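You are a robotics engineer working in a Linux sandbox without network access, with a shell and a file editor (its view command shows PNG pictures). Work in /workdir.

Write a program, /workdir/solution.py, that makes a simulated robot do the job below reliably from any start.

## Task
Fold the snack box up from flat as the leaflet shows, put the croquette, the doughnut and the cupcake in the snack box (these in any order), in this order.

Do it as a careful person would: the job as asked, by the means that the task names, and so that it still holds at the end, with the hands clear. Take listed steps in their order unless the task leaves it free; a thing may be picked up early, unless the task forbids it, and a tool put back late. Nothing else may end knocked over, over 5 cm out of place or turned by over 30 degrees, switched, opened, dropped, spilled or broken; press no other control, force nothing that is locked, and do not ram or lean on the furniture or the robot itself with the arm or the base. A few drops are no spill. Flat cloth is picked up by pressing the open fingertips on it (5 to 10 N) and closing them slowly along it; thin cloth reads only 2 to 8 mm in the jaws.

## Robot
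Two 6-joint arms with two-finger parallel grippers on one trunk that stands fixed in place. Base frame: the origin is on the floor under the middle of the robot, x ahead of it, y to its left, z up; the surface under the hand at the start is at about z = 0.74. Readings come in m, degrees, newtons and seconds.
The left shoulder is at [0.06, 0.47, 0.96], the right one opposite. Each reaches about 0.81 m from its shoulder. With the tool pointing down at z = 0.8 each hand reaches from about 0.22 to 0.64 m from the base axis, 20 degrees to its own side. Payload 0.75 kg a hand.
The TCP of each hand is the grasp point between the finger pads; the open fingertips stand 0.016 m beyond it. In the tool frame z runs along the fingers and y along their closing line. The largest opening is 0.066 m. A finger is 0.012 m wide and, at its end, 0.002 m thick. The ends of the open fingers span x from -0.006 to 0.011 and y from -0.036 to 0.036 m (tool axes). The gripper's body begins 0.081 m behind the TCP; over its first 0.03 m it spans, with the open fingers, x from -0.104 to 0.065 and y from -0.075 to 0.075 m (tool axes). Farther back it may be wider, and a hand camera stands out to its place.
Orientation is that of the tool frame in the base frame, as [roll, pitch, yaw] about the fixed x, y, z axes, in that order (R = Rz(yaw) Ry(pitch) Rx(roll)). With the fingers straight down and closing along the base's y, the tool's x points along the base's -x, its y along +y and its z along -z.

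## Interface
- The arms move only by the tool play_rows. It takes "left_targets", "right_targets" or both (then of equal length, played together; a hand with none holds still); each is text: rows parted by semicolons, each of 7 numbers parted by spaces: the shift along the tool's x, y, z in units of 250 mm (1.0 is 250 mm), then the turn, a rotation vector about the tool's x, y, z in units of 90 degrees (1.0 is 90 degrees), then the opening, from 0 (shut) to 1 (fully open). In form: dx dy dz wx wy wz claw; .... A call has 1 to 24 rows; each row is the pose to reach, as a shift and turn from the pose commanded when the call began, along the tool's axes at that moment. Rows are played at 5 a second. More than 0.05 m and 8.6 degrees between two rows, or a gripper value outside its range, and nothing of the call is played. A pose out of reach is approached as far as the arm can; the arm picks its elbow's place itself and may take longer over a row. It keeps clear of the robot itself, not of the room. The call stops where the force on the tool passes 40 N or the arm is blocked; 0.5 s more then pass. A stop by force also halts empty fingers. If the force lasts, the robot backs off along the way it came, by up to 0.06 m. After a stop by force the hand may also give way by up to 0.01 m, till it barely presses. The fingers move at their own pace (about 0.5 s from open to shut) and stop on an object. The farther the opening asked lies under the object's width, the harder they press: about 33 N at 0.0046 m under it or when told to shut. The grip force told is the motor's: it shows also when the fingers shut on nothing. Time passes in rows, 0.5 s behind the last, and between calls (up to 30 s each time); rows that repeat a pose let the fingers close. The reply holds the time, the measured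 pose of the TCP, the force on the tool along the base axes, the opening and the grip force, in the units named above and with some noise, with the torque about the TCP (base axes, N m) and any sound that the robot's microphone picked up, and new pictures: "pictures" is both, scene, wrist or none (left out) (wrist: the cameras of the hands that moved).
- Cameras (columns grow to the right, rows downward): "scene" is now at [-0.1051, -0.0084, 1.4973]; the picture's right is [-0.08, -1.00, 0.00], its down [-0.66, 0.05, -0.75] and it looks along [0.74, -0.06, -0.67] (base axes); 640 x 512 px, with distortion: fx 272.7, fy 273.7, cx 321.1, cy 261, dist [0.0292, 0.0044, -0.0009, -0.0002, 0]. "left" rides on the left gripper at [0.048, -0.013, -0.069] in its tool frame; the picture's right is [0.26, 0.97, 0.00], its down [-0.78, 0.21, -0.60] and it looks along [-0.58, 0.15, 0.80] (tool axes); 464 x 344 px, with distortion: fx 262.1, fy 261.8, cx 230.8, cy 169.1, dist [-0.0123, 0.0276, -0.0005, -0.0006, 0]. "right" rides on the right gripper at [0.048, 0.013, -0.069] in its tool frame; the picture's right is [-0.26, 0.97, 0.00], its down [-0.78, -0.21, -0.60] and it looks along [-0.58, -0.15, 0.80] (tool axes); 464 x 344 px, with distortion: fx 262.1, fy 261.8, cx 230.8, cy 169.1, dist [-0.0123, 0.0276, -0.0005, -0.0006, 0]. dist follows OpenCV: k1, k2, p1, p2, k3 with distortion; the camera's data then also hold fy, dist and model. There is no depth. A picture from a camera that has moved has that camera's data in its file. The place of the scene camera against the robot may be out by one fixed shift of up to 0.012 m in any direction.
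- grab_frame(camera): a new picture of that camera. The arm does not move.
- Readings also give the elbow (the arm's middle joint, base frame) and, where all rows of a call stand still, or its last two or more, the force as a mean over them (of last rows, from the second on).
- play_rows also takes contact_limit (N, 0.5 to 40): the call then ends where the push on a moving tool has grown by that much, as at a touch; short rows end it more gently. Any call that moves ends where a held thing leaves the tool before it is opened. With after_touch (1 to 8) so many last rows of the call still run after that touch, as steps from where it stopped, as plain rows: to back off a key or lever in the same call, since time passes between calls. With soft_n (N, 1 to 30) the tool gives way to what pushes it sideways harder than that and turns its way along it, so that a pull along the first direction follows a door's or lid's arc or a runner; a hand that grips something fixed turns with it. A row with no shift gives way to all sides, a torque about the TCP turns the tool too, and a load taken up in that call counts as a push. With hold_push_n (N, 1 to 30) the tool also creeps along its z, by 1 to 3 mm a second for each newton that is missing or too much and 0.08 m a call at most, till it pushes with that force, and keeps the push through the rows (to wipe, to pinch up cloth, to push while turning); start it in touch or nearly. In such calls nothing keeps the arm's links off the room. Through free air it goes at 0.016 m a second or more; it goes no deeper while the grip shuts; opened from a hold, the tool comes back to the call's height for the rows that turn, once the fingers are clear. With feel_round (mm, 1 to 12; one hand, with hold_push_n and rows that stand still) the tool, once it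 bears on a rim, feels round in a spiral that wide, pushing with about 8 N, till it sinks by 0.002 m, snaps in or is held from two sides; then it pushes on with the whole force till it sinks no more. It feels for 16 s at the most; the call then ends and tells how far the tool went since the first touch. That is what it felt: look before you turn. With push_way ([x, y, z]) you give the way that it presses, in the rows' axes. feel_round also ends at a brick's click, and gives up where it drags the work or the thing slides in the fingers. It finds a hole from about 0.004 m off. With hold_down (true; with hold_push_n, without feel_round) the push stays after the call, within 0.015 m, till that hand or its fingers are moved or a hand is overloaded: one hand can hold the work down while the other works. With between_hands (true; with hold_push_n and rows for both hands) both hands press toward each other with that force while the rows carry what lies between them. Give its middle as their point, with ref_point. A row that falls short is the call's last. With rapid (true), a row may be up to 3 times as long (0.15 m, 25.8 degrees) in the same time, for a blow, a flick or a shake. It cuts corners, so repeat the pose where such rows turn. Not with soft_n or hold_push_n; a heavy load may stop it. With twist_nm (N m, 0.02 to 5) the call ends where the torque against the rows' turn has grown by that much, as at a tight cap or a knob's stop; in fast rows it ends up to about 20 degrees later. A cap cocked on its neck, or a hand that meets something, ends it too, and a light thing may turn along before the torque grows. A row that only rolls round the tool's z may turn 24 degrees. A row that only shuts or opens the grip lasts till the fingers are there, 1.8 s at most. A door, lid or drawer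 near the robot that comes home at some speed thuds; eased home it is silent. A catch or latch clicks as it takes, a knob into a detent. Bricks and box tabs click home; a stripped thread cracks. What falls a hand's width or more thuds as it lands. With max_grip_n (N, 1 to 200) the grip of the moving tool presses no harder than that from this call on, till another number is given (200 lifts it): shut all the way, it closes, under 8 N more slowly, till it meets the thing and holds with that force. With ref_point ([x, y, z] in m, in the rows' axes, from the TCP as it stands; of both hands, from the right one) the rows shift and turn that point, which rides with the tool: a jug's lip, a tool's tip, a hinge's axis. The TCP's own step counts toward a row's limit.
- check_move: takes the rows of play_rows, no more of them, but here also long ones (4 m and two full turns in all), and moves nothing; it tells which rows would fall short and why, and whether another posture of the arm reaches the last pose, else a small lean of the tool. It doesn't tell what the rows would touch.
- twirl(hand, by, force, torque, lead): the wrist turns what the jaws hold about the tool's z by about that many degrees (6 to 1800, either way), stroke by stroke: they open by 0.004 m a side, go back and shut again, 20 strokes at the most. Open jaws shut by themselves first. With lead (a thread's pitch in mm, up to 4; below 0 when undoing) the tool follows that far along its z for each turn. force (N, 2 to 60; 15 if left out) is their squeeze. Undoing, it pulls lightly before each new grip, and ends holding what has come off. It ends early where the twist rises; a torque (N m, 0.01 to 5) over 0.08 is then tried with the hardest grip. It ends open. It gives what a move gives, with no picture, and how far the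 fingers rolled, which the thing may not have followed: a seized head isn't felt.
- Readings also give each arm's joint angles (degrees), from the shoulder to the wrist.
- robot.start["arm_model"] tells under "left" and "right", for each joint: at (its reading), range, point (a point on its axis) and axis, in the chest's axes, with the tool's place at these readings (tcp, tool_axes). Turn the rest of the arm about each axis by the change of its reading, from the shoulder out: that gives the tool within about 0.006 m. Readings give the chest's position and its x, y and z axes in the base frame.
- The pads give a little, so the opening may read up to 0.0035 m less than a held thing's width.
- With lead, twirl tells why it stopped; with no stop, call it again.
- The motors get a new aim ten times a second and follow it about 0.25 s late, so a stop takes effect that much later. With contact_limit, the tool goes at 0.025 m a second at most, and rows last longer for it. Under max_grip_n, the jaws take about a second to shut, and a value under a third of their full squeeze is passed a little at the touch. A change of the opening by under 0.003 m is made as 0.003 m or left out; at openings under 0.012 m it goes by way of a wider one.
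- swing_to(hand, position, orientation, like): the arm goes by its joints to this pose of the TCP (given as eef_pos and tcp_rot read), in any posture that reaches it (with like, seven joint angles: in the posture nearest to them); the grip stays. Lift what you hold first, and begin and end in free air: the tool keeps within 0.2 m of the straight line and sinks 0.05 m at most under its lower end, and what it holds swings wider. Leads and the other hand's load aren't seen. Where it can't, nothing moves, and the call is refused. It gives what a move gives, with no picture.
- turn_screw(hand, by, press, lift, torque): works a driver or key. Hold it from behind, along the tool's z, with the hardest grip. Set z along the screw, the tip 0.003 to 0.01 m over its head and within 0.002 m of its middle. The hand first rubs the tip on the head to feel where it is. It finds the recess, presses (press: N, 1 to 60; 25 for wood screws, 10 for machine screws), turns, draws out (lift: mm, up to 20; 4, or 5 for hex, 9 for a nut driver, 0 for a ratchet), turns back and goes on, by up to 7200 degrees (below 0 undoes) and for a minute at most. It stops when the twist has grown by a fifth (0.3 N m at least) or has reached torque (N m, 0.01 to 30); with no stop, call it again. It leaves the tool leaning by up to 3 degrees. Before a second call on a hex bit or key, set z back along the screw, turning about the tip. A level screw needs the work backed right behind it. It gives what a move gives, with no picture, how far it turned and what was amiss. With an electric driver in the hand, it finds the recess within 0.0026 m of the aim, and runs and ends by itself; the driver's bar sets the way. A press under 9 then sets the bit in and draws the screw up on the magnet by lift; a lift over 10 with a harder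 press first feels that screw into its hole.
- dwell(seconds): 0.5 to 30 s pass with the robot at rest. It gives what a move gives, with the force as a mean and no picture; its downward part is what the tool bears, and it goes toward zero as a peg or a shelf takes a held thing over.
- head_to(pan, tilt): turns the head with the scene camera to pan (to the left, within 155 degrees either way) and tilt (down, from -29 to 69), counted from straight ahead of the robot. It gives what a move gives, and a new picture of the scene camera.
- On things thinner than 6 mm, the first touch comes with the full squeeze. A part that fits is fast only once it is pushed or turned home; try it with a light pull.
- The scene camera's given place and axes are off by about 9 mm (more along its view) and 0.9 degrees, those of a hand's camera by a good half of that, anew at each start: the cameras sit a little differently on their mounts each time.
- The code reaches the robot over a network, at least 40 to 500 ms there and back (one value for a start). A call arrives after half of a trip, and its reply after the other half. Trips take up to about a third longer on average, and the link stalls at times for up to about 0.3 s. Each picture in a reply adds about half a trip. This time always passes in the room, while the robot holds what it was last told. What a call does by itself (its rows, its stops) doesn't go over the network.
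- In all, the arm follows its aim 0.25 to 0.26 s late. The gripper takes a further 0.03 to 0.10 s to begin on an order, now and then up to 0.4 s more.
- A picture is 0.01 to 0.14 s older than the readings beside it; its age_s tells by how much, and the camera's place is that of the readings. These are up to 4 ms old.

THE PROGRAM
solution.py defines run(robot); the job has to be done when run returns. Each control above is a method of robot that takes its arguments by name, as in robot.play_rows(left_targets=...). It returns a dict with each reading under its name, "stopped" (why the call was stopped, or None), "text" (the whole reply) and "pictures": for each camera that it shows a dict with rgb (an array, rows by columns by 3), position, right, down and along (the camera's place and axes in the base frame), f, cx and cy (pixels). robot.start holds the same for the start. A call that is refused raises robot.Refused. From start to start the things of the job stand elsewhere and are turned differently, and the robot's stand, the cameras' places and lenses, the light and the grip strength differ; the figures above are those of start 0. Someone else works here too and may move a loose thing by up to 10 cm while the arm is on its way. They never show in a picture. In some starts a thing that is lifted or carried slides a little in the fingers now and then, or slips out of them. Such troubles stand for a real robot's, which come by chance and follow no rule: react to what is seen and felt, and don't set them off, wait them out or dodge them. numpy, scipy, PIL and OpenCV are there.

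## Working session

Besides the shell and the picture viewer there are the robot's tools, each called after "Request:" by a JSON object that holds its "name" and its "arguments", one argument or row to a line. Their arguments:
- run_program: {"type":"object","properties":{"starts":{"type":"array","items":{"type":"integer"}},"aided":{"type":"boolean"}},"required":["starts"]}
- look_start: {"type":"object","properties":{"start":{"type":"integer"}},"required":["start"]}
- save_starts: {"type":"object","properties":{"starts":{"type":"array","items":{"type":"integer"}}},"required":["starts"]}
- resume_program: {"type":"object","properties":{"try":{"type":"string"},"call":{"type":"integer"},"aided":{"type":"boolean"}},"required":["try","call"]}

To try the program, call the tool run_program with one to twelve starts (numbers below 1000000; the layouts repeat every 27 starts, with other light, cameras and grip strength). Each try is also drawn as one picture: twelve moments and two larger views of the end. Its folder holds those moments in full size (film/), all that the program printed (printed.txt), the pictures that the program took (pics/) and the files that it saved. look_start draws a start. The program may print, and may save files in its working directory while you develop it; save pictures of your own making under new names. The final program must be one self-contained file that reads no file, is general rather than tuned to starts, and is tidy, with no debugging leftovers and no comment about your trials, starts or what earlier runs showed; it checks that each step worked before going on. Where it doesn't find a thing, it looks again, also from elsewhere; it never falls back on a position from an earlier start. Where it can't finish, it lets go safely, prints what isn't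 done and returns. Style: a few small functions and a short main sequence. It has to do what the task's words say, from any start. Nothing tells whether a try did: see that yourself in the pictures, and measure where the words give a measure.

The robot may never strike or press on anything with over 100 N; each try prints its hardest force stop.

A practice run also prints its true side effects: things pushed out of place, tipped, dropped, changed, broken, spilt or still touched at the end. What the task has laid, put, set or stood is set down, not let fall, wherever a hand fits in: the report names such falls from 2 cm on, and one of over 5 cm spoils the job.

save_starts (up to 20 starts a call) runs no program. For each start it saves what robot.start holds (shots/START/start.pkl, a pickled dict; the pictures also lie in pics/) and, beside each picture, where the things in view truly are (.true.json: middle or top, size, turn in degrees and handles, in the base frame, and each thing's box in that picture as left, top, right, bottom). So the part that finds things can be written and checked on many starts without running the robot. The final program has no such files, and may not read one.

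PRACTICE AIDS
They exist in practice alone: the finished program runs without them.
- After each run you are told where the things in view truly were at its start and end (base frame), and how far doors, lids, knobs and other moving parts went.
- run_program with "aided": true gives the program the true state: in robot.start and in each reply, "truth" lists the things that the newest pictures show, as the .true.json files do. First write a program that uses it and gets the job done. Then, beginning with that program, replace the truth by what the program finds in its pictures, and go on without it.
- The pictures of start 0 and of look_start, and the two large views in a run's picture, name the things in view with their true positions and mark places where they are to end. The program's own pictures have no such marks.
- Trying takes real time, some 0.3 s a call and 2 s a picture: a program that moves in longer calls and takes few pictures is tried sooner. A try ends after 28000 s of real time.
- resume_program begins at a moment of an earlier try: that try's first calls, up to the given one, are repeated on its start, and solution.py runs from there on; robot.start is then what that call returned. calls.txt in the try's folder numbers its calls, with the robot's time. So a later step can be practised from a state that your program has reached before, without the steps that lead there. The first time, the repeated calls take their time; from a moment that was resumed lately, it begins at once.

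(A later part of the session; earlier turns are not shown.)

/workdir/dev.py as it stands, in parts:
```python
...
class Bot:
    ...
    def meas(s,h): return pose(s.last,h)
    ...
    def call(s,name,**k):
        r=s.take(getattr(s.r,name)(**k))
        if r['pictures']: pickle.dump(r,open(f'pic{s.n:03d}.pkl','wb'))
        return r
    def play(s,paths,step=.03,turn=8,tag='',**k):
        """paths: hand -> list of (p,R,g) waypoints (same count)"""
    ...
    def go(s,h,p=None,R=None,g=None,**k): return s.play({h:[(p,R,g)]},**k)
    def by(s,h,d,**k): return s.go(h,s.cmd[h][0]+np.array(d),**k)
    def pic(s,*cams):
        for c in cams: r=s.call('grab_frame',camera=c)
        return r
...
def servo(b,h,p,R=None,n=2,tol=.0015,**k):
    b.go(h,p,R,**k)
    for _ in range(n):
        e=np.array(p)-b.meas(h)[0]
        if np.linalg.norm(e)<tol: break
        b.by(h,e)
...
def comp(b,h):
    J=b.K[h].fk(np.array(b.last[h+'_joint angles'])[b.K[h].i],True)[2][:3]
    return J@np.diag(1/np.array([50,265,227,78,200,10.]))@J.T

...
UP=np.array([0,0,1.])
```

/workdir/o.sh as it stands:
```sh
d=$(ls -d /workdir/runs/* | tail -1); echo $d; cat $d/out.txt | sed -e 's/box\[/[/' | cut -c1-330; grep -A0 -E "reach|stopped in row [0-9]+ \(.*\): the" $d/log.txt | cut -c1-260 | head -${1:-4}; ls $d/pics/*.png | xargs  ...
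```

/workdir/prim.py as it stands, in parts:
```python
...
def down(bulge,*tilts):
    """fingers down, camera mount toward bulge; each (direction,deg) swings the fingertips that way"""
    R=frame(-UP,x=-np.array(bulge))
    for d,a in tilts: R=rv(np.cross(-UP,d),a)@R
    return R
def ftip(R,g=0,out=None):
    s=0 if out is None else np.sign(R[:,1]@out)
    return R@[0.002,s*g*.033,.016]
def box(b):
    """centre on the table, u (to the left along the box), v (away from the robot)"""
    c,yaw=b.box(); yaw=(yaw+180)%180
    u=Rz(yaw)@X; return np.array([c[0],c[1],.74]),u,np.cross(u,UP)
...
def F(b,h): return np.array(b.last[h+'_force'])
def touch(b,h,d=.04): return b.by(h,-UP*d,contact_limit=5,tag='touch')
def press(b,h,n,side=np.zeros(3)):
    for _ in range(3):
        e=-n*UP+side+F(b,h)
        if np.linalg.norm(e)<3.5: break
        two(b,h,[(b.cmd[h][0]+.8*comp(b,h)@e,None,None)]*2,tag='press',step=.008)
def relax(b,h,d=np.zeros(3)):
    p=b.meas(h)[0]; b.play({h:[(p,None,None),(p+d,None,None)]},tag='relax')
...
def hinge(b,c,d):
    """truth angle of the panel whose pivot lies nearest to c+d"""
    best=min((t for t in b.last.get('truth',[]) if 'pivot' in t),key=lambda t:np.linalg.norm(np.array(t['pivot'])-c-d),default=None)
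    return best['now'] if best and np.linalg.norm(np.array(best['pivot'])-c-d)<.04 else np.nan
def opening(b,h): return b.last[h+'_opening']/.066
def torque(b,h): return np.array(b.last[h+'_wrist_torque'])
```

```bash
cd /workdir
sed -n 50,70p runs/030_start16/calls.txt | cut -c1-150; sed -n 58,68p runs/030_start16/log.txt | cut -c1-200
```

```text
50 86.9 s play_rows
51 88.8 s play_rows
52 90.6 s play_rows
53 92.6 s play_rows
54 95.0 s play_rows
55 98.0 s play_rows
56 99.4 s play_rows
57 101.2 s play_rows
58 102.8 s play_rows
59 104.4 s play_rows
60 106.2 s play_rows
61 108.2 s play_rows
62 110.7 s play_rows
63 111.9 s play_rows
64 113.0 s play_rows
65 114.8 s play_rows
66 117.6 s play_rows
67 120.0 s play_rows
68 120.8 s play_rows
69 121.6 s play_rows
70 123.3 s play_rows
#59  l:[300 202 767] e[ -6 -18  14] F[-8 -1 22] o40 | box[0.378, 0.191, 0.741] y78 t0 B48 ro1 
#60  l:[304 201 770] e[ -6 -19  15] F[-6 -3 22] o40 | box[0.379, 0.191, 0.741] y78 t0 B57 ro1 
#61  l:[294 203 775] e[  6 -15  16] F[-1 -3 22] o64 | box[0.379, 0.191, 0.742] y78 t0 B28 ro1 
#62  l:[282 207 759] e[  6 -12  13] F[-5  2 26] o65 | box[0.379, 0.191, 0.742] y78 t0 B28 ro1 
#63  l:[287 206 770] e[ 7 -4 13] F[-4  9 24] o23 | box[0.374, 0.193, 0.742] y78 t0 B46 lo1 
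#64  l:[301 200 781] e[0 0 0] F[ 4  1 16] o3 | box[0.367, 0.195, 0.741] y80 t0 B88 ro1 stopped in row 3 (left hand): the force on the tool passed its limit at 40 N (the readings are from after the sto
#65  l:[310 197 780] e[0 0 0] F[0 0 5] o2 | box[0.367, 0.195, 0.741] y80 t0 B104 ro1 stopped in row 6 (left hand): the force on the tool passed its limit at 43 N (the readings are from after the stop)
#66  l:[311 207 826] e[-3  6 -7] F[ 1  0 -2] o33 | box[0.392, 0.191, 0.741] y80 t0 B53 
#67  l:[483 176 783] e[ 0 -1  6] F[ 1 -1  1] o66 | box[0.392, 0.191, 0.741] y80 t0 B53 
#68  l:[483 176 782] e[ 0 -1  5] F[-2  1  1] o66 | box[0.392, 0.191, 0.741] y80 t0 B53 
#69  l:[484 176 777] e[ 0 -2  6] F[0 0 1] o66 | box[0.392, 0.191, 0.741] y80 t0 B53 
```

```bash
cd /workdir && cat > solution.py <<'E'
import sys; sys.path.insert(0,'/workdir')
from prim import *
def run(robot):
    b=Bot(robot); b.both=False; out=open('out.txt','w'); h='left'; s=-1
    b.pic('scene'); c,u,v=box(b); o=s*v; n=-o
    A=lambda: hinge(b,box(b)[0],o*.066)
    def at(th,r,g):
        return (Hh+(o*np.cos(np.radians(th))+UP*np.sin(np.radians(th)))*r,down(u,(n,90-th)),g)
    def rep(tag): print(tag,f"a{A():.1f} tilt{b.T['snack box']['tilt']} F{F(b,h).round()} T{torque(b,h)@u:.2f} o{opening(b,h)*66:.1f} tool{90-np.degrees(np.arcsin(b.meas(h)[1][:,2]@n)):.0f}",file=out,flush=True)
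    rep('start')
    for k in range(2): b.call('dwell',seconds=10); rep('dwell')
    def release():
        p,R=b.meas(h); b.play({h:[(p,None,.5),(p-R[:,2]*.04,None,.5),(p+UP*.07,down(u),.7)]},step=.015); rep('rest')
    release(); b.call('dwell',seconds=20); rep('later')
    for th in [115,130,145]:
        c,u,v=box(b); o=s*v; n=-o; Hh=c+o*.0664+UP*.0015; a=A(); t0=max(a,70)
        p=at(a,.042,0)[0]; R=at(t0,0,0)[1]
        b.play({h:[(p-R[:,2]*.05,R,.6)]}); servo(b,h,p)
        b.play({h:[(None,None,0)]*3},max_grip_n=200); rep('pinch')
        Hh=b.meas(h)[0]-at(t0,.040,0)[0]+Hh; Hh[2]=.7415; Hh=Hh+comp(b,h)@(-5*UP)
        for x in [*range(90,th,15),th]:
            b.play({h:[at(y,.042,0) for y in np.linspace(t0,x,4)[1:]]+[(None,None,None)]},step=.01,turn=5); t0=x; rep(f' {x}')
        b.play({h:[at(y,.042,0) for y in np.linspace(th,85,5)[1:]]},step=.01,turn=5); rep('back')
        release()
E
```

```text
(no output)
```

Request:
{"name": "resume_program", "arguments": {
  "try": "030_start16",
  "call": 65,
  "aided": true
}}

```text
start 16: the program crashed; ended at 163 s after 9 calls; force stops 2, the hardest at 43 N; side effects: none; picture: runs/031_start16/film.png
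truly, at the start (base frame, m): snack box middle [0.371, 0.198, 0.741], turned 84.0 degrees; croquette middle [0.377, -0.23, 0.759], turned 78.0 degrees; snack box inside top [0.367, 0.199, 0.743], turned 84.0 degrees; doughnut middle [0.46, -0.247, 0.756], turned 78.0 degrees; cupcake middle [0.546, -0.265, 0.763], turned 78.0 degrees; snack box left outer wall middle [0.357, 0.077, 0.741], turned to 0.0 degrees (shut 90.0, open 0.0); snack box back wall middle [0.281, 0.209, 0.741], turned to 0.0 degrees (shut 90.0, open 0.0); snack box left back ear middle [0.268, 0.085, 0.741], turned to 0.0 degrees (shut 90.0, open 0.0); snack box left wall top middle [0.354, 0.05, 0.741], turned to 0.0 degrees (shut 90.0, open 0.0); snack box left inner wall middle [0.351, 0.023, 0.741], turned to 0.0 degrees (shut 90.0, open 0.0); snack box front wall middle [0.461, 0.188, 0.741], turned to 0.0 degrees (shut 90.0, open 0.0); snack box left front ear middle [0.446, 0.065, 0.741], turned to 0.0 degrees (shut 90.0, open 0.0); snack box right outer wall middle [0.385, 0.32, 0.741], turned to 0.0 degrees (shut 90.0, open 0.0); snack box right back ear middle [0.296, 0.332, 0.741], turned to 0.0 degrees (shut 90.0, open 0.0); cake tray middle [0.46, -0.247, 0.746], turned 78.0 degrees; snack box right wall top middle [0.388, 0.347, 0.741], turned to 0.0 degrees (shut 90.0, open 0.0)
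truly, at the end (base frame, m): snack box middle [0.384, 0.193, 0.741], turned 80.0 degrees; croquette middle [0.377, -0.23, 0.759], turned 78.0 degrees; snack box inside top [0.38, 0.193, 0.743], turned 80.0 degrees; doughnut middle [0.46, -0.247, 0.756], turned 78.0 degrees; cupcake middle [0.546, -0.265, 0.763], turned 78.0 degrees; snack box back wall middle [0.306, 0.206, 0.762], turned to 59.1 degrees (shut 90.0, open 0.0); snack box left back ear middle [0.286, 0.083, 0.761], turned to 0.4 degrees (shut 90.0, open 0.0); snack box right back ear middle [0.327, 0.328, 0.761], turned to 0.1 degrees (shut 90.0, open 0.0); snack box left outer wall middle [0.363, 0.072, 0.742], turned to 0.4 degrees (shut 90.0, open 0.0); snack box right outer wall middle [0.404, 0.313, 0.742], turned to 0.5 degrees (shut 90.0, open 0.0); snack box left wall top middle [0.359, 0.045, 0.742], turned to -0.0 degrees (shut 90.0, open 0.0); snack box front wall middle [0.473, 0.177, 0.742], turned to 0.0 degrees (shut 90.0, open 0.0); snack box right wall top middle [0.409, 0.34, 0.742], turned to -0.1 degrees (shut 90.0, open 0.0); snack box left inner wall middle [0.354, 0.018, 0.742], turned to -0.0 degrees (shut 90.0, open 0.0); snack box right inner wall middle [0.413, 0.367, 0.742], turned to -0.1 degrees (shut 90.0, open 0.0); snack box left front ear middle [0.451, 0.055, 0.742], turned to 0.3 degrees (shut 90.0, open 0.0)
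truly, parts that move: snack box left outer wall turns from 90 (shut) to 0 (open) degrees: 0 at the start, 0 to 0.7 on the way, 0.4 at the end; snack box back wall turns from 90 (shut) to 0 (open) degrees: 0 at the start, 0 to 104.2 on the way, 59.1 at the end; snack box left back ear turns from 90 (shut) to 0 (open) degrees: 0 at the start, 0 to 0.5 on the way, 0.4 at the end; snack box left wall top turns from 90 (shut) to 0 (open) degrees: 0 at the start, 0 to 0 on the way, -0 at the end; snack box left inner wall turns from 90 (shut) to 0 (open) degrees: 0 at the start, 0 to 0 on the way, -0 at the end; snack box front wall turns from 90 (shut) to 0 (open) degrees: 0 at the start, 0 to 0 on the way, 0 at the end; snack box left front ear turns from 90 (shut) to 0 (open) degrees: 0 at the start, 0 to 0.3 on the way, 0.3 at the end; snack box right outer wall turns from 90 (shut) to 0 (open) degrees: 0 at the start, 0 to 0.7 on the way, 0.5 at the end
out of reach
```

```bash
cd /workdir && ./o.sh
```

```text
/workdir/runs/031_start16
start a104.1 tilt0 F[ 0. -0.  5.] T0.04 o1.8 tool105
dwell a103.4 tilt0 F[1. 1. 3.] T0.00 o1.8 tool105
dwell a103.2 tilt0 F[-1.  1.  2.] T0.02 o1.8 tool105
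rest a59.1 tilt0 F[ 3. -1. -1.] T0.01 o45.8 tool90
later a59.1 tilt0 F[ 1. -0. -1.] T0.03 o45.8 tool90
      ['left hand out of reach, approached as far as the arm can: row 1 (row 1: joint 6 at its end (1 is at the shoulder); short by 0.004 m and 1.0 degrees)']
085_scene.png 
```

```bash
cd /workdir && python3 - <<'E'
s=open('solution.py').read()
s=s.replace("t0=max(a,70)","t0=90").replace("p=at(a,.042,0)[0]; R=at(t0,0,0)[1]","p=Hh+UP*.038+o*.012*np.cos(np.radians(a))*2; R=at(t0,0,0)[1]").replace("R,.6)]}); servo","R,.9)]}); servo")
s=s.replace("    for k in range(2): b.call('dwell',seconds=10); rep('dwell')\n","").replace("release(); b.call('dwell',seconds=20); rep('later')","release()")
s=s.replace("[115,130,145]","[105,120,135,148]").replace("[*range(90,th,15),th]","[th]").replace("np.linspace(t0,x,4)","np.linspace(t0,x,8)")
open('solution.py','w').write(s)
E
python3 -c "
import pickle;m=pickle.load(open('shots/16/start.pkl','rb'))['arm_model'];print(m['left']['range'],m['right']['range'])"
```

```text
[[-175.0, 175.0], [-104.0, 70.0], [0.0, 0.0], [2.0, 178.0], [-175.0, 175.0], [-105.0, 126.0], [-175.0, 175.0]] [[-175.0, 175.0], [-104.0, 70.0], [0.0, 0.0], [2.0, 178.0], [-175.0, 175.0], [-105.0, 126.0], [-175.0, 175.0]]
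```

Request:
{"name": "resume_program", "arguments": {
  "try": "030_start16",
  "call": 65,
  "aided": true
}}

```text
start 16: the program ran to its end; ended at 167 s after 31 calls; force stops 1, the hardest at 43 N; side effects: none; picture: runs/032_start16/film.png
truly, at the start (base frame, m): snack box middle [0.371, 0.198, 0.741], turned 84.0 degrees; croquette middle [0.377, -0.23, 0.759], turned 78.0 degrees; snack box inside top [0.367, 0.199, 0.743], turned 84.0 degrees; doughnut middle [0.46, -0.247, 0.756], turned 78.0 degrees; cupcake middle [0.546, -0.265, 0.763], turned 78.0 degrees; snack box left outer wall middle [0.357, 0.077, 0.741], turned to 0.0 degrees (shut 90.0, open 0.0); snack box back wall middle [0.281, 0.209, 0.741], turned to 0.0 degrees (shut 90.0, open 0.0); snack box left back ear middle [0.268, 0.085, 0.741], turned to 0.0 degrees (shut 90.0, open 0.0); snack box left wall top middle [0.354, 0.05, 0.741], turned to 0.0 degrees (shut 90.0, open 0.0); snack box left inner wall middle [0.351, 0.023, 0.741], turned to 0.0 degrees (shut 90.0, open 0.0); snack box front wall middle [0.461, 0.188, 0.741], turned to 0.0 degrees (shut 90.0, open 0.0); snack box left front ear middle [0.446, 0.065, 0.741], turned to 0.0 degrees (shut 90.0, open 0.0); snack box right outer wall middle [0.385, 0.32, 0.741], turned to 0.0 degrees (shut 90.0, open 0.0); snack box right back ear middle [0.296, 0.332, 0.741], turned to 0.0 degrees (shut 90.0, open 0.0); cake tray middle [0.46, -0.247, 0.746], turned 78.0 degrees; snack box right wall top middle [0.388, 0.347, 0.741], turned to 0.0 degrees (shut 90.0, open 0.0)
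truly, at the end (base frame, m): snack box middle [0.377, 0.188, 0.741], turned 70.0 degrees; croquette middle [0.377, -0.23, 0.759], turned 78.0 degrees; snack box inside top [0.374, 0.189, 0.743], turned 70.0 degrees; doughnut middle [0.46, -0.247, 0.756], turned 78.0 degrees; cupcake middle [0.546, -0.265, 0.763], turned 78.0 degrees; snack box back wall middle [0.31, 0.213, 0.765], turned to 76.5 degrees (shut 90.0, open 0.0); snack box left back ear middle [0.266, 0.097, 0.764], turned to -1.2 degrees (shut 90.0, open 0.0); snack box right back ear middle [0.353, 0.33, 0.764], turned to -1.2 degrees (shut 90.0, open 0.0); snack box left outer wall middle [0.335, 0.073, 0.742], turned to 0.3 degrees (shut 90.0, open 0.0); snack box right outer wall middle [0.42, 0.303, 0.742], turned to 0.0 degrees (shut 90.0, open 0.0); snack box front wall middle [0.462, 0.156, 0.742], turned to 0.6 degrees (shut 90.0, open 0.0); snack box left wall top middle [0.325, 0.047, 0.742], turned to 0.0 degrees (shut 90.0, open 0.0); snack box left inner wall middle [0.316, 0.022, 0.742], turned to -0.0 degrees (shut 90.0, open 0.0); snack box right inner wall middle [0.439, 0.354, 0.742], turned to -0.0 degrees (shut 90.0, open 0.0); snack box left front ear middle [0.418, 0.04, 0.742], turned to 0.5 degrees (shut 90.0, open 0.0); cake tray middle [0.46, -0.247, 0.746], turned 78.0 degrees
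truly, parts that move: snack box left outer wall turns from 90 (shut) to 0 (open) degrees: 0 at the start, 0 to 0.6 on the way, 0.3 at the end; snack box back wall turns from 90 (shut) to 0 (open) degrees: 0 at the start, 0 to 140.3 on the way, 76.5 at the end; snack box left back ear turns from 90 (shut) to 0 (open) degrees: 0 at the start, -6.1 to 0.4 on the way, -1.2 at the end; snack box left wall top turns from 90 (shut) to 0 (open) degrees: 0 at the start, 0 to 0 on the way, 0 at the end; snack box left inner wall turns from 90 (shut) to 0 (open) degrees: 0 at the start, 0 to 0 on the way, -0 at the end; snack box front wall turns from 90 (shut) to 0 (open) degrees: 0 at the start, 0 to 0.6 on the way, 0.6 at the end; snack box left front ear turns from 90 (shut) to 0 (open) degrees: 0 at the start, 0 to 0.5 on the way, 0.5 at the end; snack box right outer wall turns from 90 (shut) to 0 (open) degrees: 0 at the start, 0 to 0.7 on the way, 0 at the end
```

```bash
cd /workdir && ./o.sh
```

```text
/workdir/runs/032_start16
start a104.1 tilt0 F[ 0. -0.  5.] T0.04 o1.8 tool105
rest a52.7 tilt0 F[ 2. -2. -0.] T0.00 o45.8 tool90
pinch a79.1 tilt0 F[ 2.  1. 12.] T-0.32 o2.9 tool87
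 105 a99.9 tilt0 F[-1. -1. 10.] T-0.26 o1.8 tool103
back a82.3 tilt0 F[ 0.  1. 11.] T0.02 o1.8 tool84
rest a53.6 tilt0 F[-0. -0. -3.] T-0.01 o45.8 tool90
pinch a80.3 tilt0 F[ 3. -1. 10.] T-0.31 o2.6 tool87
 120 a115.8 tilt0 F[ 1. -1.  9.] T-0.17 o1.8 tool118
back a82.8 tilt0 F[-1. -0. 10.] T0.01 o1.8 tool84
rest a59.7 tilt0 F[-0.  0. -3.] T-0.06 o46.5 tool90
pinch a86.6 tilt0 F[0. 1. 7.] T-0.15 o1.8 tool88
 135 a132.1 tilt0 F[-2. -0.  8.] T-0.11 o1.8 tool134
back a84.0 tilt0 F[-1.  1.  8.] T0.09 o1.8 tool85
rest a69.1 tilt0 F[-1. -0. -2.] T-0.03 o45.8 tool90
pinch a87.1 tilt0 F[ 1. -1.  5.] T-0.01 o1.8 tool88
 148 a140.3 tilt0 F[-5.  4.  8.] T-0.29 o2.6 tool147
back a83.7 tilt0 F[ 3. -2. -0.] T-0.03 o1.8 tool85
rest a76.5 tilt0 F[-0. -1. -2.] T-0.05 o46.0 tool90
086_scene.png 
```

```bash
cd /workdir
python3 - <<'E'
s=open('solution.py').read()
s=s.replace("for th in [105,120,135,148]:","for th,T in [(135,5),(135,15),(135,30),(135,60),(135,120)]:")
s=s.replace("t0=x; rep(f' {x}')","t0=x; rep(f' {x}')\n        for _ in range(max(1,T//30)): b.call('dwell',seconds=min(T,30))\n        rep(f'held {T}')")
s=s.replace("rep('pinch')","").replace("; rep('back')","")
s+="""
    b.go(h,[.25,.35,.95]); b.pic('scene')
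"""
open('solution.py','w').write(s)
E
```

```text
(no output)
```

Request:
{"name": "resume_program", "arguments": {
  "try": "030_start16",
  "call": 65,
  "aided": true
}}

```text
start 16: the program ran to its end; ended at 422 s after 50 calls; force stops 1, the hardest at 43 N; side effects: none; picture: runs/033_start16/film.png
truly, at the start (base frame, m): snack box middle [0.371, 0.198, 0.741], turned 84.0 degrees; croquette middle [0.377, -0.23, 0.759], turned 78.0 degrees; snack box inside top [0.367, 0.199, 0.743], turned 84.0 degrees; doughnut middle [0.46, -0.247, 0.756], turned 78.0 degrees; cupcake middle [0.546, -0.265, 0.763], turned 78.0 degrees; snack box left outer wall middle [0.357, 0.077, 0.741], turned to 0.0 degrees (shut 90.0, open 0.0); snack box back wall middle [0.281, 0.209, 0.741], turned to 0.0 degrees (shut 90.0, open 0.0); snack box left back ear middle [0.268, 0.085, 0.741], turned to 0.0 degrees (shut 90.0, open 0.0); snack box left wall top middle [0.354, 0.05, 0.741], turned to 0.0 degrees (shut 90.0, open 0.0); snack box left inner wall middle [0.351, 0.023, 0.741], turned to 0.0 degrees (shut 90.0, open 0.0); snack box front wall middle [0.461, 0.188, 0.741], turned to 0.0 degrees (shut 90.0, open 0.0); snack box left front ear middle [0.446, 0.065, 0.741], turned to 0.0 degrees (shut 90.0, open 0.0); snack box right outer wall middle [0.385, 0.32, 0.741], turned to 0.0 degrees (shut 90.0, open 0.0); snack box right back ear middle [0.296, 0.332, 0.741], turned to 0.0 degrees (shut 90.0, open 0.0); cake tray middle [0.46, -0.247, 0.746], turned 78.0 degrees; snack box right wall top middle [0.388, 0.347, 0.741], turned to 0.0 degrees (shut 90.0, open 0.0)
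truly, at the end (base frame, m): snack box middle [0.368, 0.193, 0.741], turned 66.0 degrees; croquette middle [0.377, -0.23, 0.759], turned 78.0 degrees; snack box inside top [0.364, 0.194, 0.743], turned 66.0 degrees; doughnut middle [0.46, -0.247, 0.756], turned 78.0 degrees; cupcake middle [0.546, -0.265, 0.763], turned 78.0 degrees; snack box right back ear middle [0.353, 0.335, 0.764], turned to -0.2 degrees (shut 90.0, open 0.0); snack box back wall middle [0.303, 0.221, 0.765], turned to 79.1 degrees (shut 90.0, open 0.0); cake tray middle [0.46, -0.247, 0.746], turned 78.0 degrees; snack box right outer wall middle [0.417, 0.305, 0.742], turned to 0.1 degrees (shut 90.0, open 0.0); snack box right wall top middle [0.428, 0.33, 0.742], turned to -0.1 degrees (shut 90.0, open 0.0); snack box right inner wall middle [0.439, 0.354, 0.742], turned to -0.1 degrees (shut 90.0, open 0.0); snack box left back ear middle [0.253, 0.107, 0.764], turned to -0.4 degrees (shut 90.0, open 0.0); snack box right front ear middle [0.499, 0.27, 0.742], turned to 0.2 degrees (shut 90.0, open 0.0); snack box left inner wall middle [0.297, 0.031, 0.743], turned to -0.0 degrees (shut 90.0, open 0.0); snack box left outer wall middle [0.318, 0.08, 0.742], turned to 0.8 degrees (shut 90.0, open 0.0); snack box front wall middle [0.451, 0.156, 0.742], turned to 0.6 degrees (shut 90.0, open 0.0)
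truly, parts that move: snack box left outer wall turns from 90 (shut) to 0 (open) degrees: 0 at the start, 0 to 0.8 on the way, 0.8 at the end; snack box back wall turns from 90 (shut) to 0 (open) degrees: 0 at the start, 0 to 133 on the way, 79.1 at the end; snack box left back ear turns from 90 (shut) to 0 (open) degrees: 0 at the start, -0.5 to 0.4 on the way, -0.4 at the end; snack box left wall top turns from 90 (shut) to 0 (open) degrees: 0 at the start, 0 to 0 on the way, -0 at the end; snack box left inner wall turns from 90 (shut) to 0 (open) degrees: 0 at the start, 0 to 0 on the way, -0 at the end; snack box front wall turns from 90 (shut) to 0 (open) degrees: 0 at the start, 0 to 0.6 on the way, 0.6 at the end; snack box left front ear turns from 90 (shut) to 0 (open) degrees: 0 at the start, 0 to 0.7 on the way, 0.7 at the end; snack box right outer wall turns from 90 (shut) to 0 (open) degrees: 0 at the start, 0 to 0.7 on the way, 0.1 at the end
```

```bash
cd /workdir; ./o.sh
```

```text
/workdir/runs/033_start16
start a104.1 tilt0 F[ 0. -0.  5.] T0.04 o1.8 tool105
rest a52.7 tilt0 F[ 2. -2. -0.] T0.00 o45.8 tool90
 135 a132.0 tilt0 F[ 0. -1. 11.] T-0.04 o1.8 tool133
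held 5 a132.5 tilt0 F[ 1. -1. 10.] T-0.02 o1.8 tool133
rest a76.9 tilt0 F[-0. -0. -2.] T-0.05 o45.8 tool90
 135 a132.2 tilt0 F[-3.  2.  4.] T-0.12 o1.8 tool134
held 15 a132.7 tilt0 F[-1.  1.  6.] T-0.05 o1.8 tool134
rest a78.9 tilt0 F[-1. -0. -1.] T-0.06 o46.5 tool90
 135 a132.5 tilt0 F[-3.  2.  3.] T-0.14 o1.8 tool134
held 30 a133.0 tilt0 F[-1.  0.  4.] T-0.03 o1.8 tool134
rest a79.1 tilt0 F[-0.  0. -1.] T-0.05 o45.8 tool90
 135 a132.3 tilt0 F[-2.  2.  3.] T-0.16 o1.8 tool134
held 60 a133.0 tilt0 F[-1. -0.  4.] T-0.01 o1.8 tool134
rest a79.1 tilt0 F[-1. -1. -2.] T-0.05 o46.0 tool90
 135 a132.1 tilt0 F[-3.  2.  2.] T-0.19 o1.8 tool134
held 120 a132.8 tilt0 F[-1.  0.  2.] T-0.10 o1.8 tool134
rest a79.1 tilt0 F[-1. -0. -1.] T-0.08 o46.0 tool90
086_scene.png 148_scene.png 
```

```bash
cd /workdir
cat > solution.py <<'E'
import sys; sys.path.insert(0,'/workdir')
from prim import *
def trial(b,h,s,out,G,H,P,turn,t,back=0,T=13):
    c,u,v=box(b); o=s*v; n=-o; e=np.cross(UP,n)
    Rt=lambda t: down(u,(n,t))
    R=Rt(t); g=lambda: opening(b,h)
    b.play({h:[(c+o*.120+UP*.012-ftip(R,1,o),R,1)]})
    servo(b,h,c+o*.120+UP*.012-ftip(R,1,o))
    touch(b,h)
    def rep():
        p,R=b.meas(h); c1=box(b)[0]; a=p+ftip(R,g(),o); i=p+ftip(R,g(),n); th=hinge(b,c1,o*.066)
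        return f"[a{th:.1f} d{48.4*np.sin(np.radians(th))-(a-c1)[2]*1e3+z0:+.1f} in{(i-c1)@o*1e3:.0f} o{g()*66:.1f} g{b.last[h+'_grip_force']:.0f} n{F(b,h)@n:.0f} z{F(b,h)[2]:.0f}]"
    A=b.meas(h)[0]+ftip(b.meas(h)[1],1,o); z0=(A[2]-.74)*1e3; A=A+comp(b,h)@(-H*UP); ts=t
    while t>-8:
        R=Rt(t); b.play({h:[(A-ftip(R,1,o),R,1)]*2},step=.008)
        if torque(b,h)@e<-.1 and t<ts: break
        t-=.7
    A=b.cmd[h][0]+ftip(R,1,n)+comp(b,h)@(P*n); t0=t; R=Rt(t+back)
    b.play({h:[(A-ftip(R,.92,n),R,0)]*4},max_grip_n=G); line=rep()
    R=Rt(t0-T); b.play({h:[(A-ftip(R,g(),n),R,0)]},turn=turn); line+=rep()
    b.call('dwell',seconds=1.5); line+=rep()
    print(f"G{G} H{H} P{P} turn{turn} lv{t0:.1f}",line,file=out,flush=True)
    R=Rt(t0); p=b.meas(h)[0]
    b.play({h:[(A-ftip(R,g(),n),R,0)]},turn=4); p=b.meas(h)[0]
    b.play({h:[(p,R,1),(p+UP*.02,R,1)]},step=.01)
    return t0+2.5
def run(robot):
    b=Bot(robot); b.both=False; out=open('out.txt','w'); h='left'
    b.play({'left':[([.3,.3,.95],down(Y),1)],'right':[([.33,-.25,.95],down(-Y),0)]})
    b.pic('scene')
    for s in (-1,1):
        t=9; c,u,v=box(b); b.go(h,c+s*v*.09+UP*.08,down(u),1)
        for G,H,P,turn in [(5,10,0,3),(8,12,0,3),(8,20,0,3),(11,16,0,3),(14,20,0,3),(14,20,0,.7),(18,24,0,3),(11,16,4,3)]:
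            t=trial(b,h,s,out,G,H,P,turn,t)
        b.by(h,UP*.06)
E
python3 fake.py 16
```

```text
fake ok
```

Request:
{"name": "run_program", "arguments": {
  "starts": [16],
  "aided": true
}}

```text
start 16: the program crashed; ended at 53 s after 43 calls; force stops 0; side effects: none; picture: runs/034_start16/film.png
truly, at the start (base frame, m): snack box middle [0.371, 0.198, 0.741], turned 84.0 degrees; croquette middle [0.377, -0.23, 0.759], turned 78.0 degrees; snack box inside top [0.367, 0.199, 0.743], turned 84.0 degrees; doughnut middle [0.46, -0.247, 0.756], turned 78.0 degrees; cupcake middle [0.546, -0.265, 0.763], turned 78.0 degrees; snack box left outer wall middle [0.357, 0.077, 0.741], turned to 0.0 degrees (shut 90.0, open 0.0); snack box back wall middle [0.281, 0.209, 0.741], turned to 0.0 degrees (shut 90.0, open 0.0); snack box left back ear middle [0.268, 0.085, 0.741], turned to 0.0 degrees (shut 90.0, open 0.0); snack box left wall top middle [0.354, 0.05, 0.741], turned to 0.0 degrees (shut 90.0, open 0.0); snack box left inner wall middle [0.351, 0.023, 0.741], turned to 0.0 degrees (shut 90.0, open 0.0); snack box front wall middle [0.461, 0.188, 0.741], turned to 0.0 degrees (shut 90.0, open 0.0); snack box left front ear middle [0.446, 0.065, 0.741], turned to 0.0 degrees (shut 90.0, open 0.0); snack box right outer wall middle [0.385, 0.32, 0.741], turned to 0.0 degrees (shut 90.0, open 0.0); snack box right back ear middle [0.296, 0.332, 0.741], turned to 0.0 degrees (shut 90.0, open 0.0); cake tray middle [0.46, -0.247, 0.746], turned 78.0 degrees; snack box right wall top middle [0.388, 0.347, 0.741], turned to 0.0 degrees (shut 90.0, open 0.0)
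truly, at the end (base frame, m): snack box middle [0.335, 0.2, 0.741], turned 81.0 degrees; croquette middle [0.377, -0.23, 0.759], turned 78.0 degrees; snack box inside top [0.331, 0.2, 0.743], turned 81.0 degrees; doughnut middle [0.46, -0.247, 0.756], turned 78.0 degrees; cupcake middle [0.546, -0.265, 0.763], turned 78.0 degrees; snack box back wall middle [0.245, 0.213, 0.742], turned to 0.1 degrees (shut 90.0, open 0.0); snack box left back ear middle [0.228, 0.09, 0.742], turned to 0.3 degrees (shut 90.0, open 0.0); snack box right back ear middle [0.265, 0.336, 0.742], turned to 0.1 degrees (shut 90.0, open 0.0); snack box left outer wall middle [0.316, 0.078, 0.742], turned to 0.1 degrees (shut 90.0, open 0.0); snack box right outer wall middle [0.353, 0.321, 0.742], turned to 0.1 degrees (shut 90.0, open 0.0); snack box left wall top middle [0.312, 0.051, 0.742], turned to -0.0 degrees (shut 90.0, open 0.0); snack box right wall top middle [0.357, 0.348, 0.742], turned to -0.0 degrees (shut 90.0, open 0.0); snack box front wall middle [0.424, 0.186, 0.741], turned to -0.0 degrees (shut 90.0, open 0.0); snack box left inner wall middle [0.308, 0.025, 0.742], turned to -0.0 degrees (shut 90.0, open 0.0); snack box right inner wall middle [0.361, 0.374, 0.742], turned to -0.0 degrees (shut 90.0, open 0.0); snack box left front ear middle [0.405, 0.063, 0.742], turned to 0.1 degrees (shut 90.0, open 0.0)
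truly, parts that move: snack box left outer wall turns from 90 (shut) to 0 (open) degrees: 0 at the start, 0 to 0.2 on the way, 0.1 at the end; snack box back wall turns from 90 (shut) to 0 (open) degrees: 0 at the start, 0 to 0.3 on the way, 0.1 at the end; snack box left back ear turns from 90 (shut) to 0 (open) degrees: 0 at the start, 0 to 0.3 on the way, 0.3 at the end; snack box left wall top turns from 90 (shut) to 0 (open) degrees: 0 at the start, 0 to 0 on the way, -0 at the end; snack box left inner wall turns from 90 (shut) to 0 (open) degrees: 0 at the start, 0 to 0 on the way, -0 at the end; snack box front wall turns from 90 (shut) to 0 (open) degrees: 0 at the start, 0 to 0 on the way, -0 at the end; snack box left front ear turns from 90 (shut) to 0 (open) degrees: 0 at the start, 0 to 0.1 on the way, 0.1 at the end; snack box right outer wall turns from 90 (shut) to 0 (open) degrees: 0 at the start, 0 to 0.1 on the way, 0.1 at the end
out of reach
```

```bash
cd /workdir; ./o.sh
```

```text
/workdir/runs/034_start16
G5 H10 P0 turn3 lv-0.1 [a0.0 d-0.7 in57 o56.4 g12 n-4 z13][a0.1 d-11.0 in59 o38.7 g0 n-0 z7][a0.1 d-5.7 in62 o9.4 g0 n2 z2]
G8 H12 P0 turn3 lv0.3 [a0.3 d-0.2 in51 o62.4 g8 n-6 z18][a0.0 d-11.7 in52 o43.4 g0 n1 z9][a0.1 d-6.0 in56 o12.0 g0 n-0 z1]
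      ["left hand out of reach, approached as far as the arm can: row 1 (row 1: the arm would meet the robot's body; short by 0.013 m and 0.0 degrees)"]
000_left.png 000_right.png 000_scene.png 002_scene.png 
```

```bash
cd /workdir
python3 - <<'E'
s=open('solution.py').read()
s=s.replace("R,0)]*4}","R,.68)]*4}").replace("ftip(R,g(),n),R,0)]}","ftip(R,g(),n),R,.68)]}")
s=s.replace("    return t0+2.5","""    d=np.array([.385,.2,.74])-box(b)[0]
    if np.linalg.norm(d)>.012:
        b.go(h,box(b)[0]+UP*.04,down(u),0); touch(b,h); p=b.meas(h)[0]; b.go(h,p+d*1.3+comp(b,h)@(-4*UP),step=.01); relax(b,h,UP*.03); b.go(h,g=1)
    return t0+2.5""")
s=s.replace("[(5,10,0,3),(8,12,0,3),(8,20,0,3),(11,16,0,3),(14,20,0,3),(14,20,0,.7),(18,24,0,3),(11,16,4,3)]","[(11,16,0,1),(14,20,0,3),(14,20,0,.7),(18,24,0,3),(11,16,4,1),(22,26,4,1),(14,20,6,1)]")
s=s.replace("rep()\n    R=Rt(t0-T); b.play({h:[(A-ftip(R,g(),n),R,.68)]},turn=turn); line+=rep()\n    b.call('dwell',seconds=1.5); line+=rep()",
"rep()\n    for x in (4,T): R=Rt(t0-x); b.play({h:[(A-ftip(R,g(),n),R,.68)]},turn=turn); line+=rep()")
open('solution.py','w').write(s)
E
python3 fake.py 16
```

```text
fake ok
```

Request:
{"name": "run_program", "arguments": {
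  "starts": [16],
  "aided": true
}}

```text
start 16: the program ran to its end; ended at 346 s after 257 calls; force stops 4, the hardest at 42 N; side effects: none; picture: runs/035_start16/film.png
truly, at the start (base frame, m): snack box middle [0.371, 0.198, 0.741], turned 84.0 degrees; croquette middle [0.377, -0.23, 0.759], turned 78.0 degrees; snack box inside top [0.367, 0.199, 0.743], turned 84.0 degrees; doughnut middle [0.46, -0.247, 0.756], turned 78.0 degrees; cupcake middle [0.546, -0.265, 0.763], turned 78.0 degrees; snack box left outer wall middle [0.357, 0.077, 0.741], turned to 0.0 degrees (shut 90.0, open 0.0); snack box back wall middle [0.281, 0.209, 0.741], turned to 0.0 degrees (shut 90.0, open 0.0); snack box left back ear middle [0.268, 0.085, 0.741], turned to 0.0 degrees (shut 90.0, open 0.0); snack box left wall top middle [0.354, 0.05, 0.741], turned to 0.0 degrees (shut 90.0, open 0.0); snack box left inner wall middle [0.351, 0.023, 0.741], turned to 0.0 degrees (shut 90.0, open 0.0); snack box front wall middle [0.461, 0.188, 0.741], turned to 0.0 degrees (shut 90.0, open 0.0); snack box left front ear middle [0.446, 0.065, 0.741], turned to 0.0 degrees (shut 90.0, open 0.0); snack box right outer wall middle [0.385, 0.32, 0.741], turned to 0.0 degrees (shut 90.0, open 0.0); snack box right back ear middle [0.296, 0.332, 0.741], turned to 0.0 degrees (shut 90.0, open 0.0); cake tray middle [0.46, -0.247, 0.746], turned 78.0 degrees; snack box right wall top middle [0.388, 0.347, 0.741], turned to 0.0 degrees (shut 90.0, open 0.0)
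truly, at the end (base frame, m): snack box middle [0.392, 0.198, 0.742], turned 82.0 degrees; croquette middle [0.377, -0.23, 0.759], turned 78.0 degrees; snack box inside top [0.388, 0.199, 0.743], turned 82.0 degrees; doughnut middle [0.46, -0.247, 0.756], turned 78.0 degrees; cupcake middle [0.546, -0.265, 0.763], turned 78.0 degrees; snack box front wall middle [0.482, 0.185, 0.742], turned to -0.0 degrees (shut 90.0, open 0.0); snack box right front ear middle [0.499, 0.308, 0.742], turned to 0.6 degrees (shut 90.0, open 0.0); snack box left front ear middle [0.463, 0.062, 0.742], turned to 0.4 degrees (shut 90.0, open 0.0); snack box right outer wall middle [0.41, 0.32, 0.742], turned to 0.2 degrees (shut 90.0, open 0.0); snack box left outer wall middle [0.374, 0.077, 0.742], turned to 0.1 degrees (shut 90.0, open 0.0); snack box back wall middle [0.303, 0.211, 0.744], turned to 6.1 degrees (shut 90.0, open 0.0); snack box right wall top middle [0.414, 0.347, 0.742], turned to -0.0 degrees (shut 90.0, open 0.0); snack box left wall top middle [0.37, 0.05, 0.742], turned to -0.0 degrees (shut 90.0, open 0.0); snack box right inner wall middle [0.418, 0.373, 0.742], turned to -0.0 degrees (shut 90.0, open 0.0); snack box left inner wall middle [0.367, 0.023, 0.742], turned to -0.0 degrees (shut 90.0, open 0.0); snack box right back ear middle [0.322, 0.334, 0.744], turned to 0.3 degrees (shut 90.0, open 0.0)
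truly, parts that move: snack box left outer wall turns from 90 (shut) to 0 (open) degrees: 0 at the start, 0 to 0.8 on the way, 0.1 at the end; snack box back wall turns from 90 (shut) to 0 (open) degrees: 0 at the start, -0.1 to 22.3 on the way, 6.1 at the end; snack box left back ear turns from 90 (shut) to 0 (open) degrees: 0 at the start, 0 to 0.5 on the way, 0.2 at the end; snack box left wall top turns from 90 (shut) to 0 (open) degrees: 0 at the start, -0.1 to 0 on the way, -0 at the end; snack box left inner wall turns from 90 (shut) to 0 (open) degrees: 0 at the start, 0 to 0 on the way, -0 at the end; snack box front wall turns from 90 (shut) to 0 (open) degrees: 0 at the start, -0.1 to 5.6 on the way, -0 at the end; snack box left front ear turns from 90 (shut) to 0 (open) degrees: 0 at the start, 0 to 0.4 on the way, 0.4 at the end; snack box right outer wall turns from 90 (shut) to 0 (open) degrees: 0 at the start, 0 to 0.7 on the way, 0.2 at the end
```

```bash
cd /workdir; ./o.sh
```

```text
/workdir/runs/035_start16
G11 H16 P0 turn1 lv-0.8 [a0.1 d-0.8 in56 o57.2 g9 n-4 z19][a5.0 d-1.1 in57 o56.9 g9 n-3 z19][a0.0 d-12.3 in57 o43.7 g0 n2 z15]
G14 H20 P0 turn3 lv-0.4 [a0.3 d-0.1 in51 o62.7 g12 n-6 z23][a5.3 d-0.0 in51 o62.4 g13 n-4 z22][a0.2 d-11.5 in52 o45.0 g0 n3 z16]
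G14 H20 P0 turn0.7 lv-0.7 [a0.5 d-0.4 in52 o66.0 g0 n-0 z-0][a3.6 d-0.8 in68 o46.0 g5 n-2 z20][a0.1 d-11.8 in68 o42.9 g0 n-6 z28]
G18 H24 P0 turn3 lv-1.0 [a0.0 d-0.2 in54 o59.3 g16 n-4 z24][a4.9 d-0.3 in54 o59.3 g16 n-4 z23][a15.9 d-0.7 in54 o58.5 g16 n-2 z24]
G11 H16 P4 turn1 lv-0.6 [a1.2 d-0.3 in54 o59.8 g9 n-8 z21][a5.7 d-0.5 in54 o59.5 g9 n-6 z17][a0.6 d-12.4 in54 o46.5 g0 n-1 z13]
G22 H26 P4 turn1 lv-1.6 [a1.7 d-0.3 in51 o61.9 g20 n-12 z29][a6.5 d-0.3 in52 o61.6 g18 n-10 z27][a18.4 d-0.8 in52 o60.6 g19 n-8 z29]
G14 H20 P6 turn1 lv-0.5 [a5.4 d+3.6 in53 o59.8 g13 n-9 z21][a10.4 d+3.4 in54 o59.8 g12 n-10 z22][a22.3 d+3.1 in54 o59.0 g13 n-8 z19]
G11 H16 P0 turn1 lv4.1 [a0.2 d+0.4 in55 o59.3 g10 n-2 z16][a5.5 d+0.7 in55 o59.0 g9 n-2 z13][a0.0 d-9.3 in55 o45.8 g2 n3 z17]
G14 H20 P0 turn3 lv5.9 [a0.1 d+0.4 in59 o55.9 g12 n5 z23][a5.0 d+0.6 in59 o55.4 g13 n1 z21][a0.4 d-11.5 in59 o50.7 g0 n-0 z16]
G14 H20 P0 turn0.7 lv4.9 [a0.3 d-0.2 in59 o55.9 g12 n4 z23][a5.6 d+0.2 in59 o55.4 g12 n1 z21][a0.0 d-10.6 in59 o46.3 g2 n7 z23]
G18 H24 P0 turn3 lv5.3 [a0.2 d-0.9 in60 o57.7 g0 n2 z2][a0.1 d-4.2 in64 o45.2 g1 n1 z25][a0.1 d-11.7 in64 o43.9 g0 n-4 z19]
G11 H16 P4 turn1 lv5.0 [a0.6 d+0.0 in60 o55.1 g10 n-0 z20][a5.5 d+0.2 in60 o55.1 g9 n-3 z16][a0.0 d-10.5 in59 o45.8 g0 n1 z18]
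G22 H26 P4 turn1 lv6.1 [a0.2 d-0.6 in59 o55.6 g2 n2 z2][a0.2 d-3.8 in66 o45.5 g0 n-0 z31][a0.2 d-10.9 in66 o44.2 g0 n-3 z27]
G14 H20 P6 turn1 lv5.1 [a0.4 d-0.4 in56 o58.0 g13 n-3 z27][a4.1 d-1.2 in56 o57.2 g13 n-1 z25][a0.1 d-10.3 in57 o45.2 g0 n5 z28]
#60  l:[284 207 758] e[0 0 0] F[ 0 -1  0] o66 | box[0.369, 0.198, 0.741] y84 t0  stopped in row 3 (left hand): the force on the tool passed its limit at 40 N (the readings are from after the stop); the commanded pose is now the measured one
--
#117  l:[298 209 761] e[0 0 0] F[-2  1  2] o61 | box[0.382, 0.198, 0.741] y83 t0 B4 rbe1 stopped in row 4 (left hand): the force on the tool passed its limit at 42 N (the readings are from after the stop); the commanded pose is now the measured one
--
000_left.png 000_right.png 000_scene.png 002_scene.png 
```

```bash
cd /workdir && grep -B2 -A0 "passed its limit" runs/035_start16/log.txt | cut -c1-150; python3 - <<'E'
import pickle
rec=pickle.load(open('/workdir/runs/035_start16/rec.pkl','rb'))
for i,(c,r,tag,hs) in enumerate(rec):
    if r['stopped'] and 'passed' in r['stopped']:
        for j in (i-1,i): print(j,rec[j][1]['time'],rec[j][1]['left_eef_pos'],rec[j][1]['left_tcp_rot'],rec[j][1]['left_force'],rec[j][1]['left_wrist_torque'],rec[j][1]['left_opening'],rec[j][1]['left_joint angles'])
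print(rec[10][1].keys())
E
```

```text
#58  l:[281 208 758] e[ 7 -9 12] F[-4  4 25] o66 | box[0.366, 0.199, 0.741] y83 t0  
#59  l:[282 208 758] e[ 8 -9 13] F[-8  8 27] o65 | box[0.366, 0.199, 0.741] y83 t0  
#60  l:[284 207 758] e[0 0 0] F[ 0 -1  0] o66 | box[0.369, 0.198, 0.741] y84 t0  stopped in row 3 (left hand): the force on the tool passed its limit 
--
#115  l:[300 209 761] e[  3 -14  16] F[-10   3  27] o62 | box[0.381, 0.198, 0.741] y83 t0 B6 rbe1 
#116  l:[303 207 766] e[  3 -15  17] F[-8  1 29] o61 | box[0.381, 0.198, 0.741] y83 t0 B18 rbe1 
#117  l:[298 209 761] e[0 0 0] F[-2  1  2] o61 | box[0.382, 0.198, 0.741] y83 t0 B4 rbe1 stopped in row 4 (left hand): the force on the tool passed it
--
#201  l:[492 188 758] e[ 16 -10  28] F[-12   4  29] o63 | box[0.399, 0.199, 0.741] y82 t0 B6 
#202  l:[494 188 758] e[ 18 -10  29] F[-5  2 29] o66 | box[0.4, 0.199, 0.741] y82 t0 B6 
#203  l:[491 188 759] e[0 0 0] F[-2  1  2] o58 | box[0.402, 0.199, 0.741] y82 t0 B6 stopped in row 2 (left hand): the force on the tool passed its lim
--
#234  l:[488 189 758] e[ 16 -10  30] F[-6  5 30] o64 | box[0.396, 0.2, 0.741] y82 t0 B6 
#235  l:[488 189 758] e[ 18 -10  31] F[-1  2 29] o66 | box[0.396, 0.2, 0.741] y82 t0 B6 
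#236  l:[484 189 759] e[0 0 0] F[-2  1  2] o56 | box[0.397, 0.2, 0.741] y82 t0 B6 stopped in row 3 (left hand): the force on the tool passed its limit
57 75.5 [0.282, 0.2085, 0.7578] [-178.8, -1.8, -97.1] [-8.2, 7.9, 26.6] [-0.09, -0.85, 0.2] 0.065 [49.4, 23.7, 0.0, 123.9, 1.1, 30.3, 131.3]
58 76.6 [0.2839, 0.2074, 0.7582] [-178.8, -2.0, -97.1] [-0.1, -0.8, -0.5] [0.02, 0.06, 0.02] 0.066 [49.1, 23.8, 0.0, 123.6, 1.4, 30.3, 130.8]
114 152.3 [0.3032, 0.2074, 0.7659] [167.4, -1.9, -97.6] [-8.2, 1.4, 28.6] [-0.11, -0.88, 0.2] 0.0606 [42.4, 29.2, 0.0, 111.4, 11.5, 49.2, 116.2]
115 153.9 [0.2982, 0.2092, 0.7613] [176.6, -2.0, -97.7] [-1.9, 1.2, 1.6] [0.0, -0.07, 0.02] 0.0611 [45.5, 25.6, 0.0, 118.8, 6.1, 37.1, 122.9]
200 269.9 [0.4937, 0.1878, 0.7583] [177.3, -1.7, -97.6] [-4.8, 2.0, 28.8] [0.18, 1.28, -0.12] 0.066 [32.0, 49.2, 0.0, 71.6, 3.1, 61.0, 112.8]
201 270.9 [0.4913, 0.1881, 0.7589] [177.3, -1.7, -97.7] [-2.1, 1.4, 1.7] [-0.02, -0.02, 0.03] 0.0577 [32.1, 48.7, 0.0, 72.5, 3.1, 60.6, 112.7]
233 313.8 [0.4885, 0.1888, 0.7582] [177.1, -1.6, -97.9] [-1.3, 2.2, 29.3] [0.18, 1.21, -0.19] 0.066 [32.2, 48.3, 0.0, 73.3, 3.1, 60.3, 112.7]
234 314.9 [0.4838, 0.1891, 0.7587] [177.2, -1.4, -97.8] [-1.9, 1.1, 2.4] [0.03, 0.07, -0.01] 0.0556 [32.6, 47.5, 0.0, 74.8, 2.9, 59.7, 113.2]
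dict_keys(['stopped', 'time', 'left_eef_pos', 'left_tcp_rot', 'left_force', 'left_wrist_torque', 'left_opening', 'left_grip_force', 'left_joint angles', 'left_elbow', 'right_eef_pos', 'right_tcp_rot', 'right_force', 'right_wrist_torque', 'right_opening', 'right_grip_force', 'right_joint angles', 'right_elbow', "left joints allow a turn about the tool's z of", 'chest position', 'chest axes', 'head pan, tilt', 'truth'])
```

```bash
cd /workdir
python3 - <<'E'
s=open('solution.py').read()
s=s.replace("R,.68)]","R,.5)]").replace("b.play({h:[(A-ftip(R,.92,n),R,.5)]*4},max_grip_n=G); line=rep()","b.play({h:[(None,None,x) for x in (.9,.8,.7,.6,.5,.5,.5)]},max_grip_n=G); line=rep(); A=b.cmd[h][0]+ftip(R,g(),n)+comp(b,h)@(P*n)")
s=s.replace("A=b.cmd[h][0]+ftip(R,1,n)+comp(b,h)@(P*n); t0=t;","t0=t;")
s=s.replace("[(11,16,0,1),(14,20,0,3),(14,20,0,.7),(18,24,0,3),(11,16,4,1),(22,26,4,1),(14,20,6,1)]","[(24,8,0,2),(24,12,0,2),(24,16,0,2),(200,12,0,2),(200,16,0,2)]")
s=s.replace("b.play({h:[(A-ftip(R,g(),n),R,.5)]},turn=4); p=b.meas(h)[0]","b.play({h:[(A+UP*.004-ftip(R,g(),n),R,.5)]},turn=4); p=b.meas(h)[0]").replace("T=13","T=15")
open('solution.py','w').write(s)
E
python3 fake.py 16
```

```text
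fake ok
```

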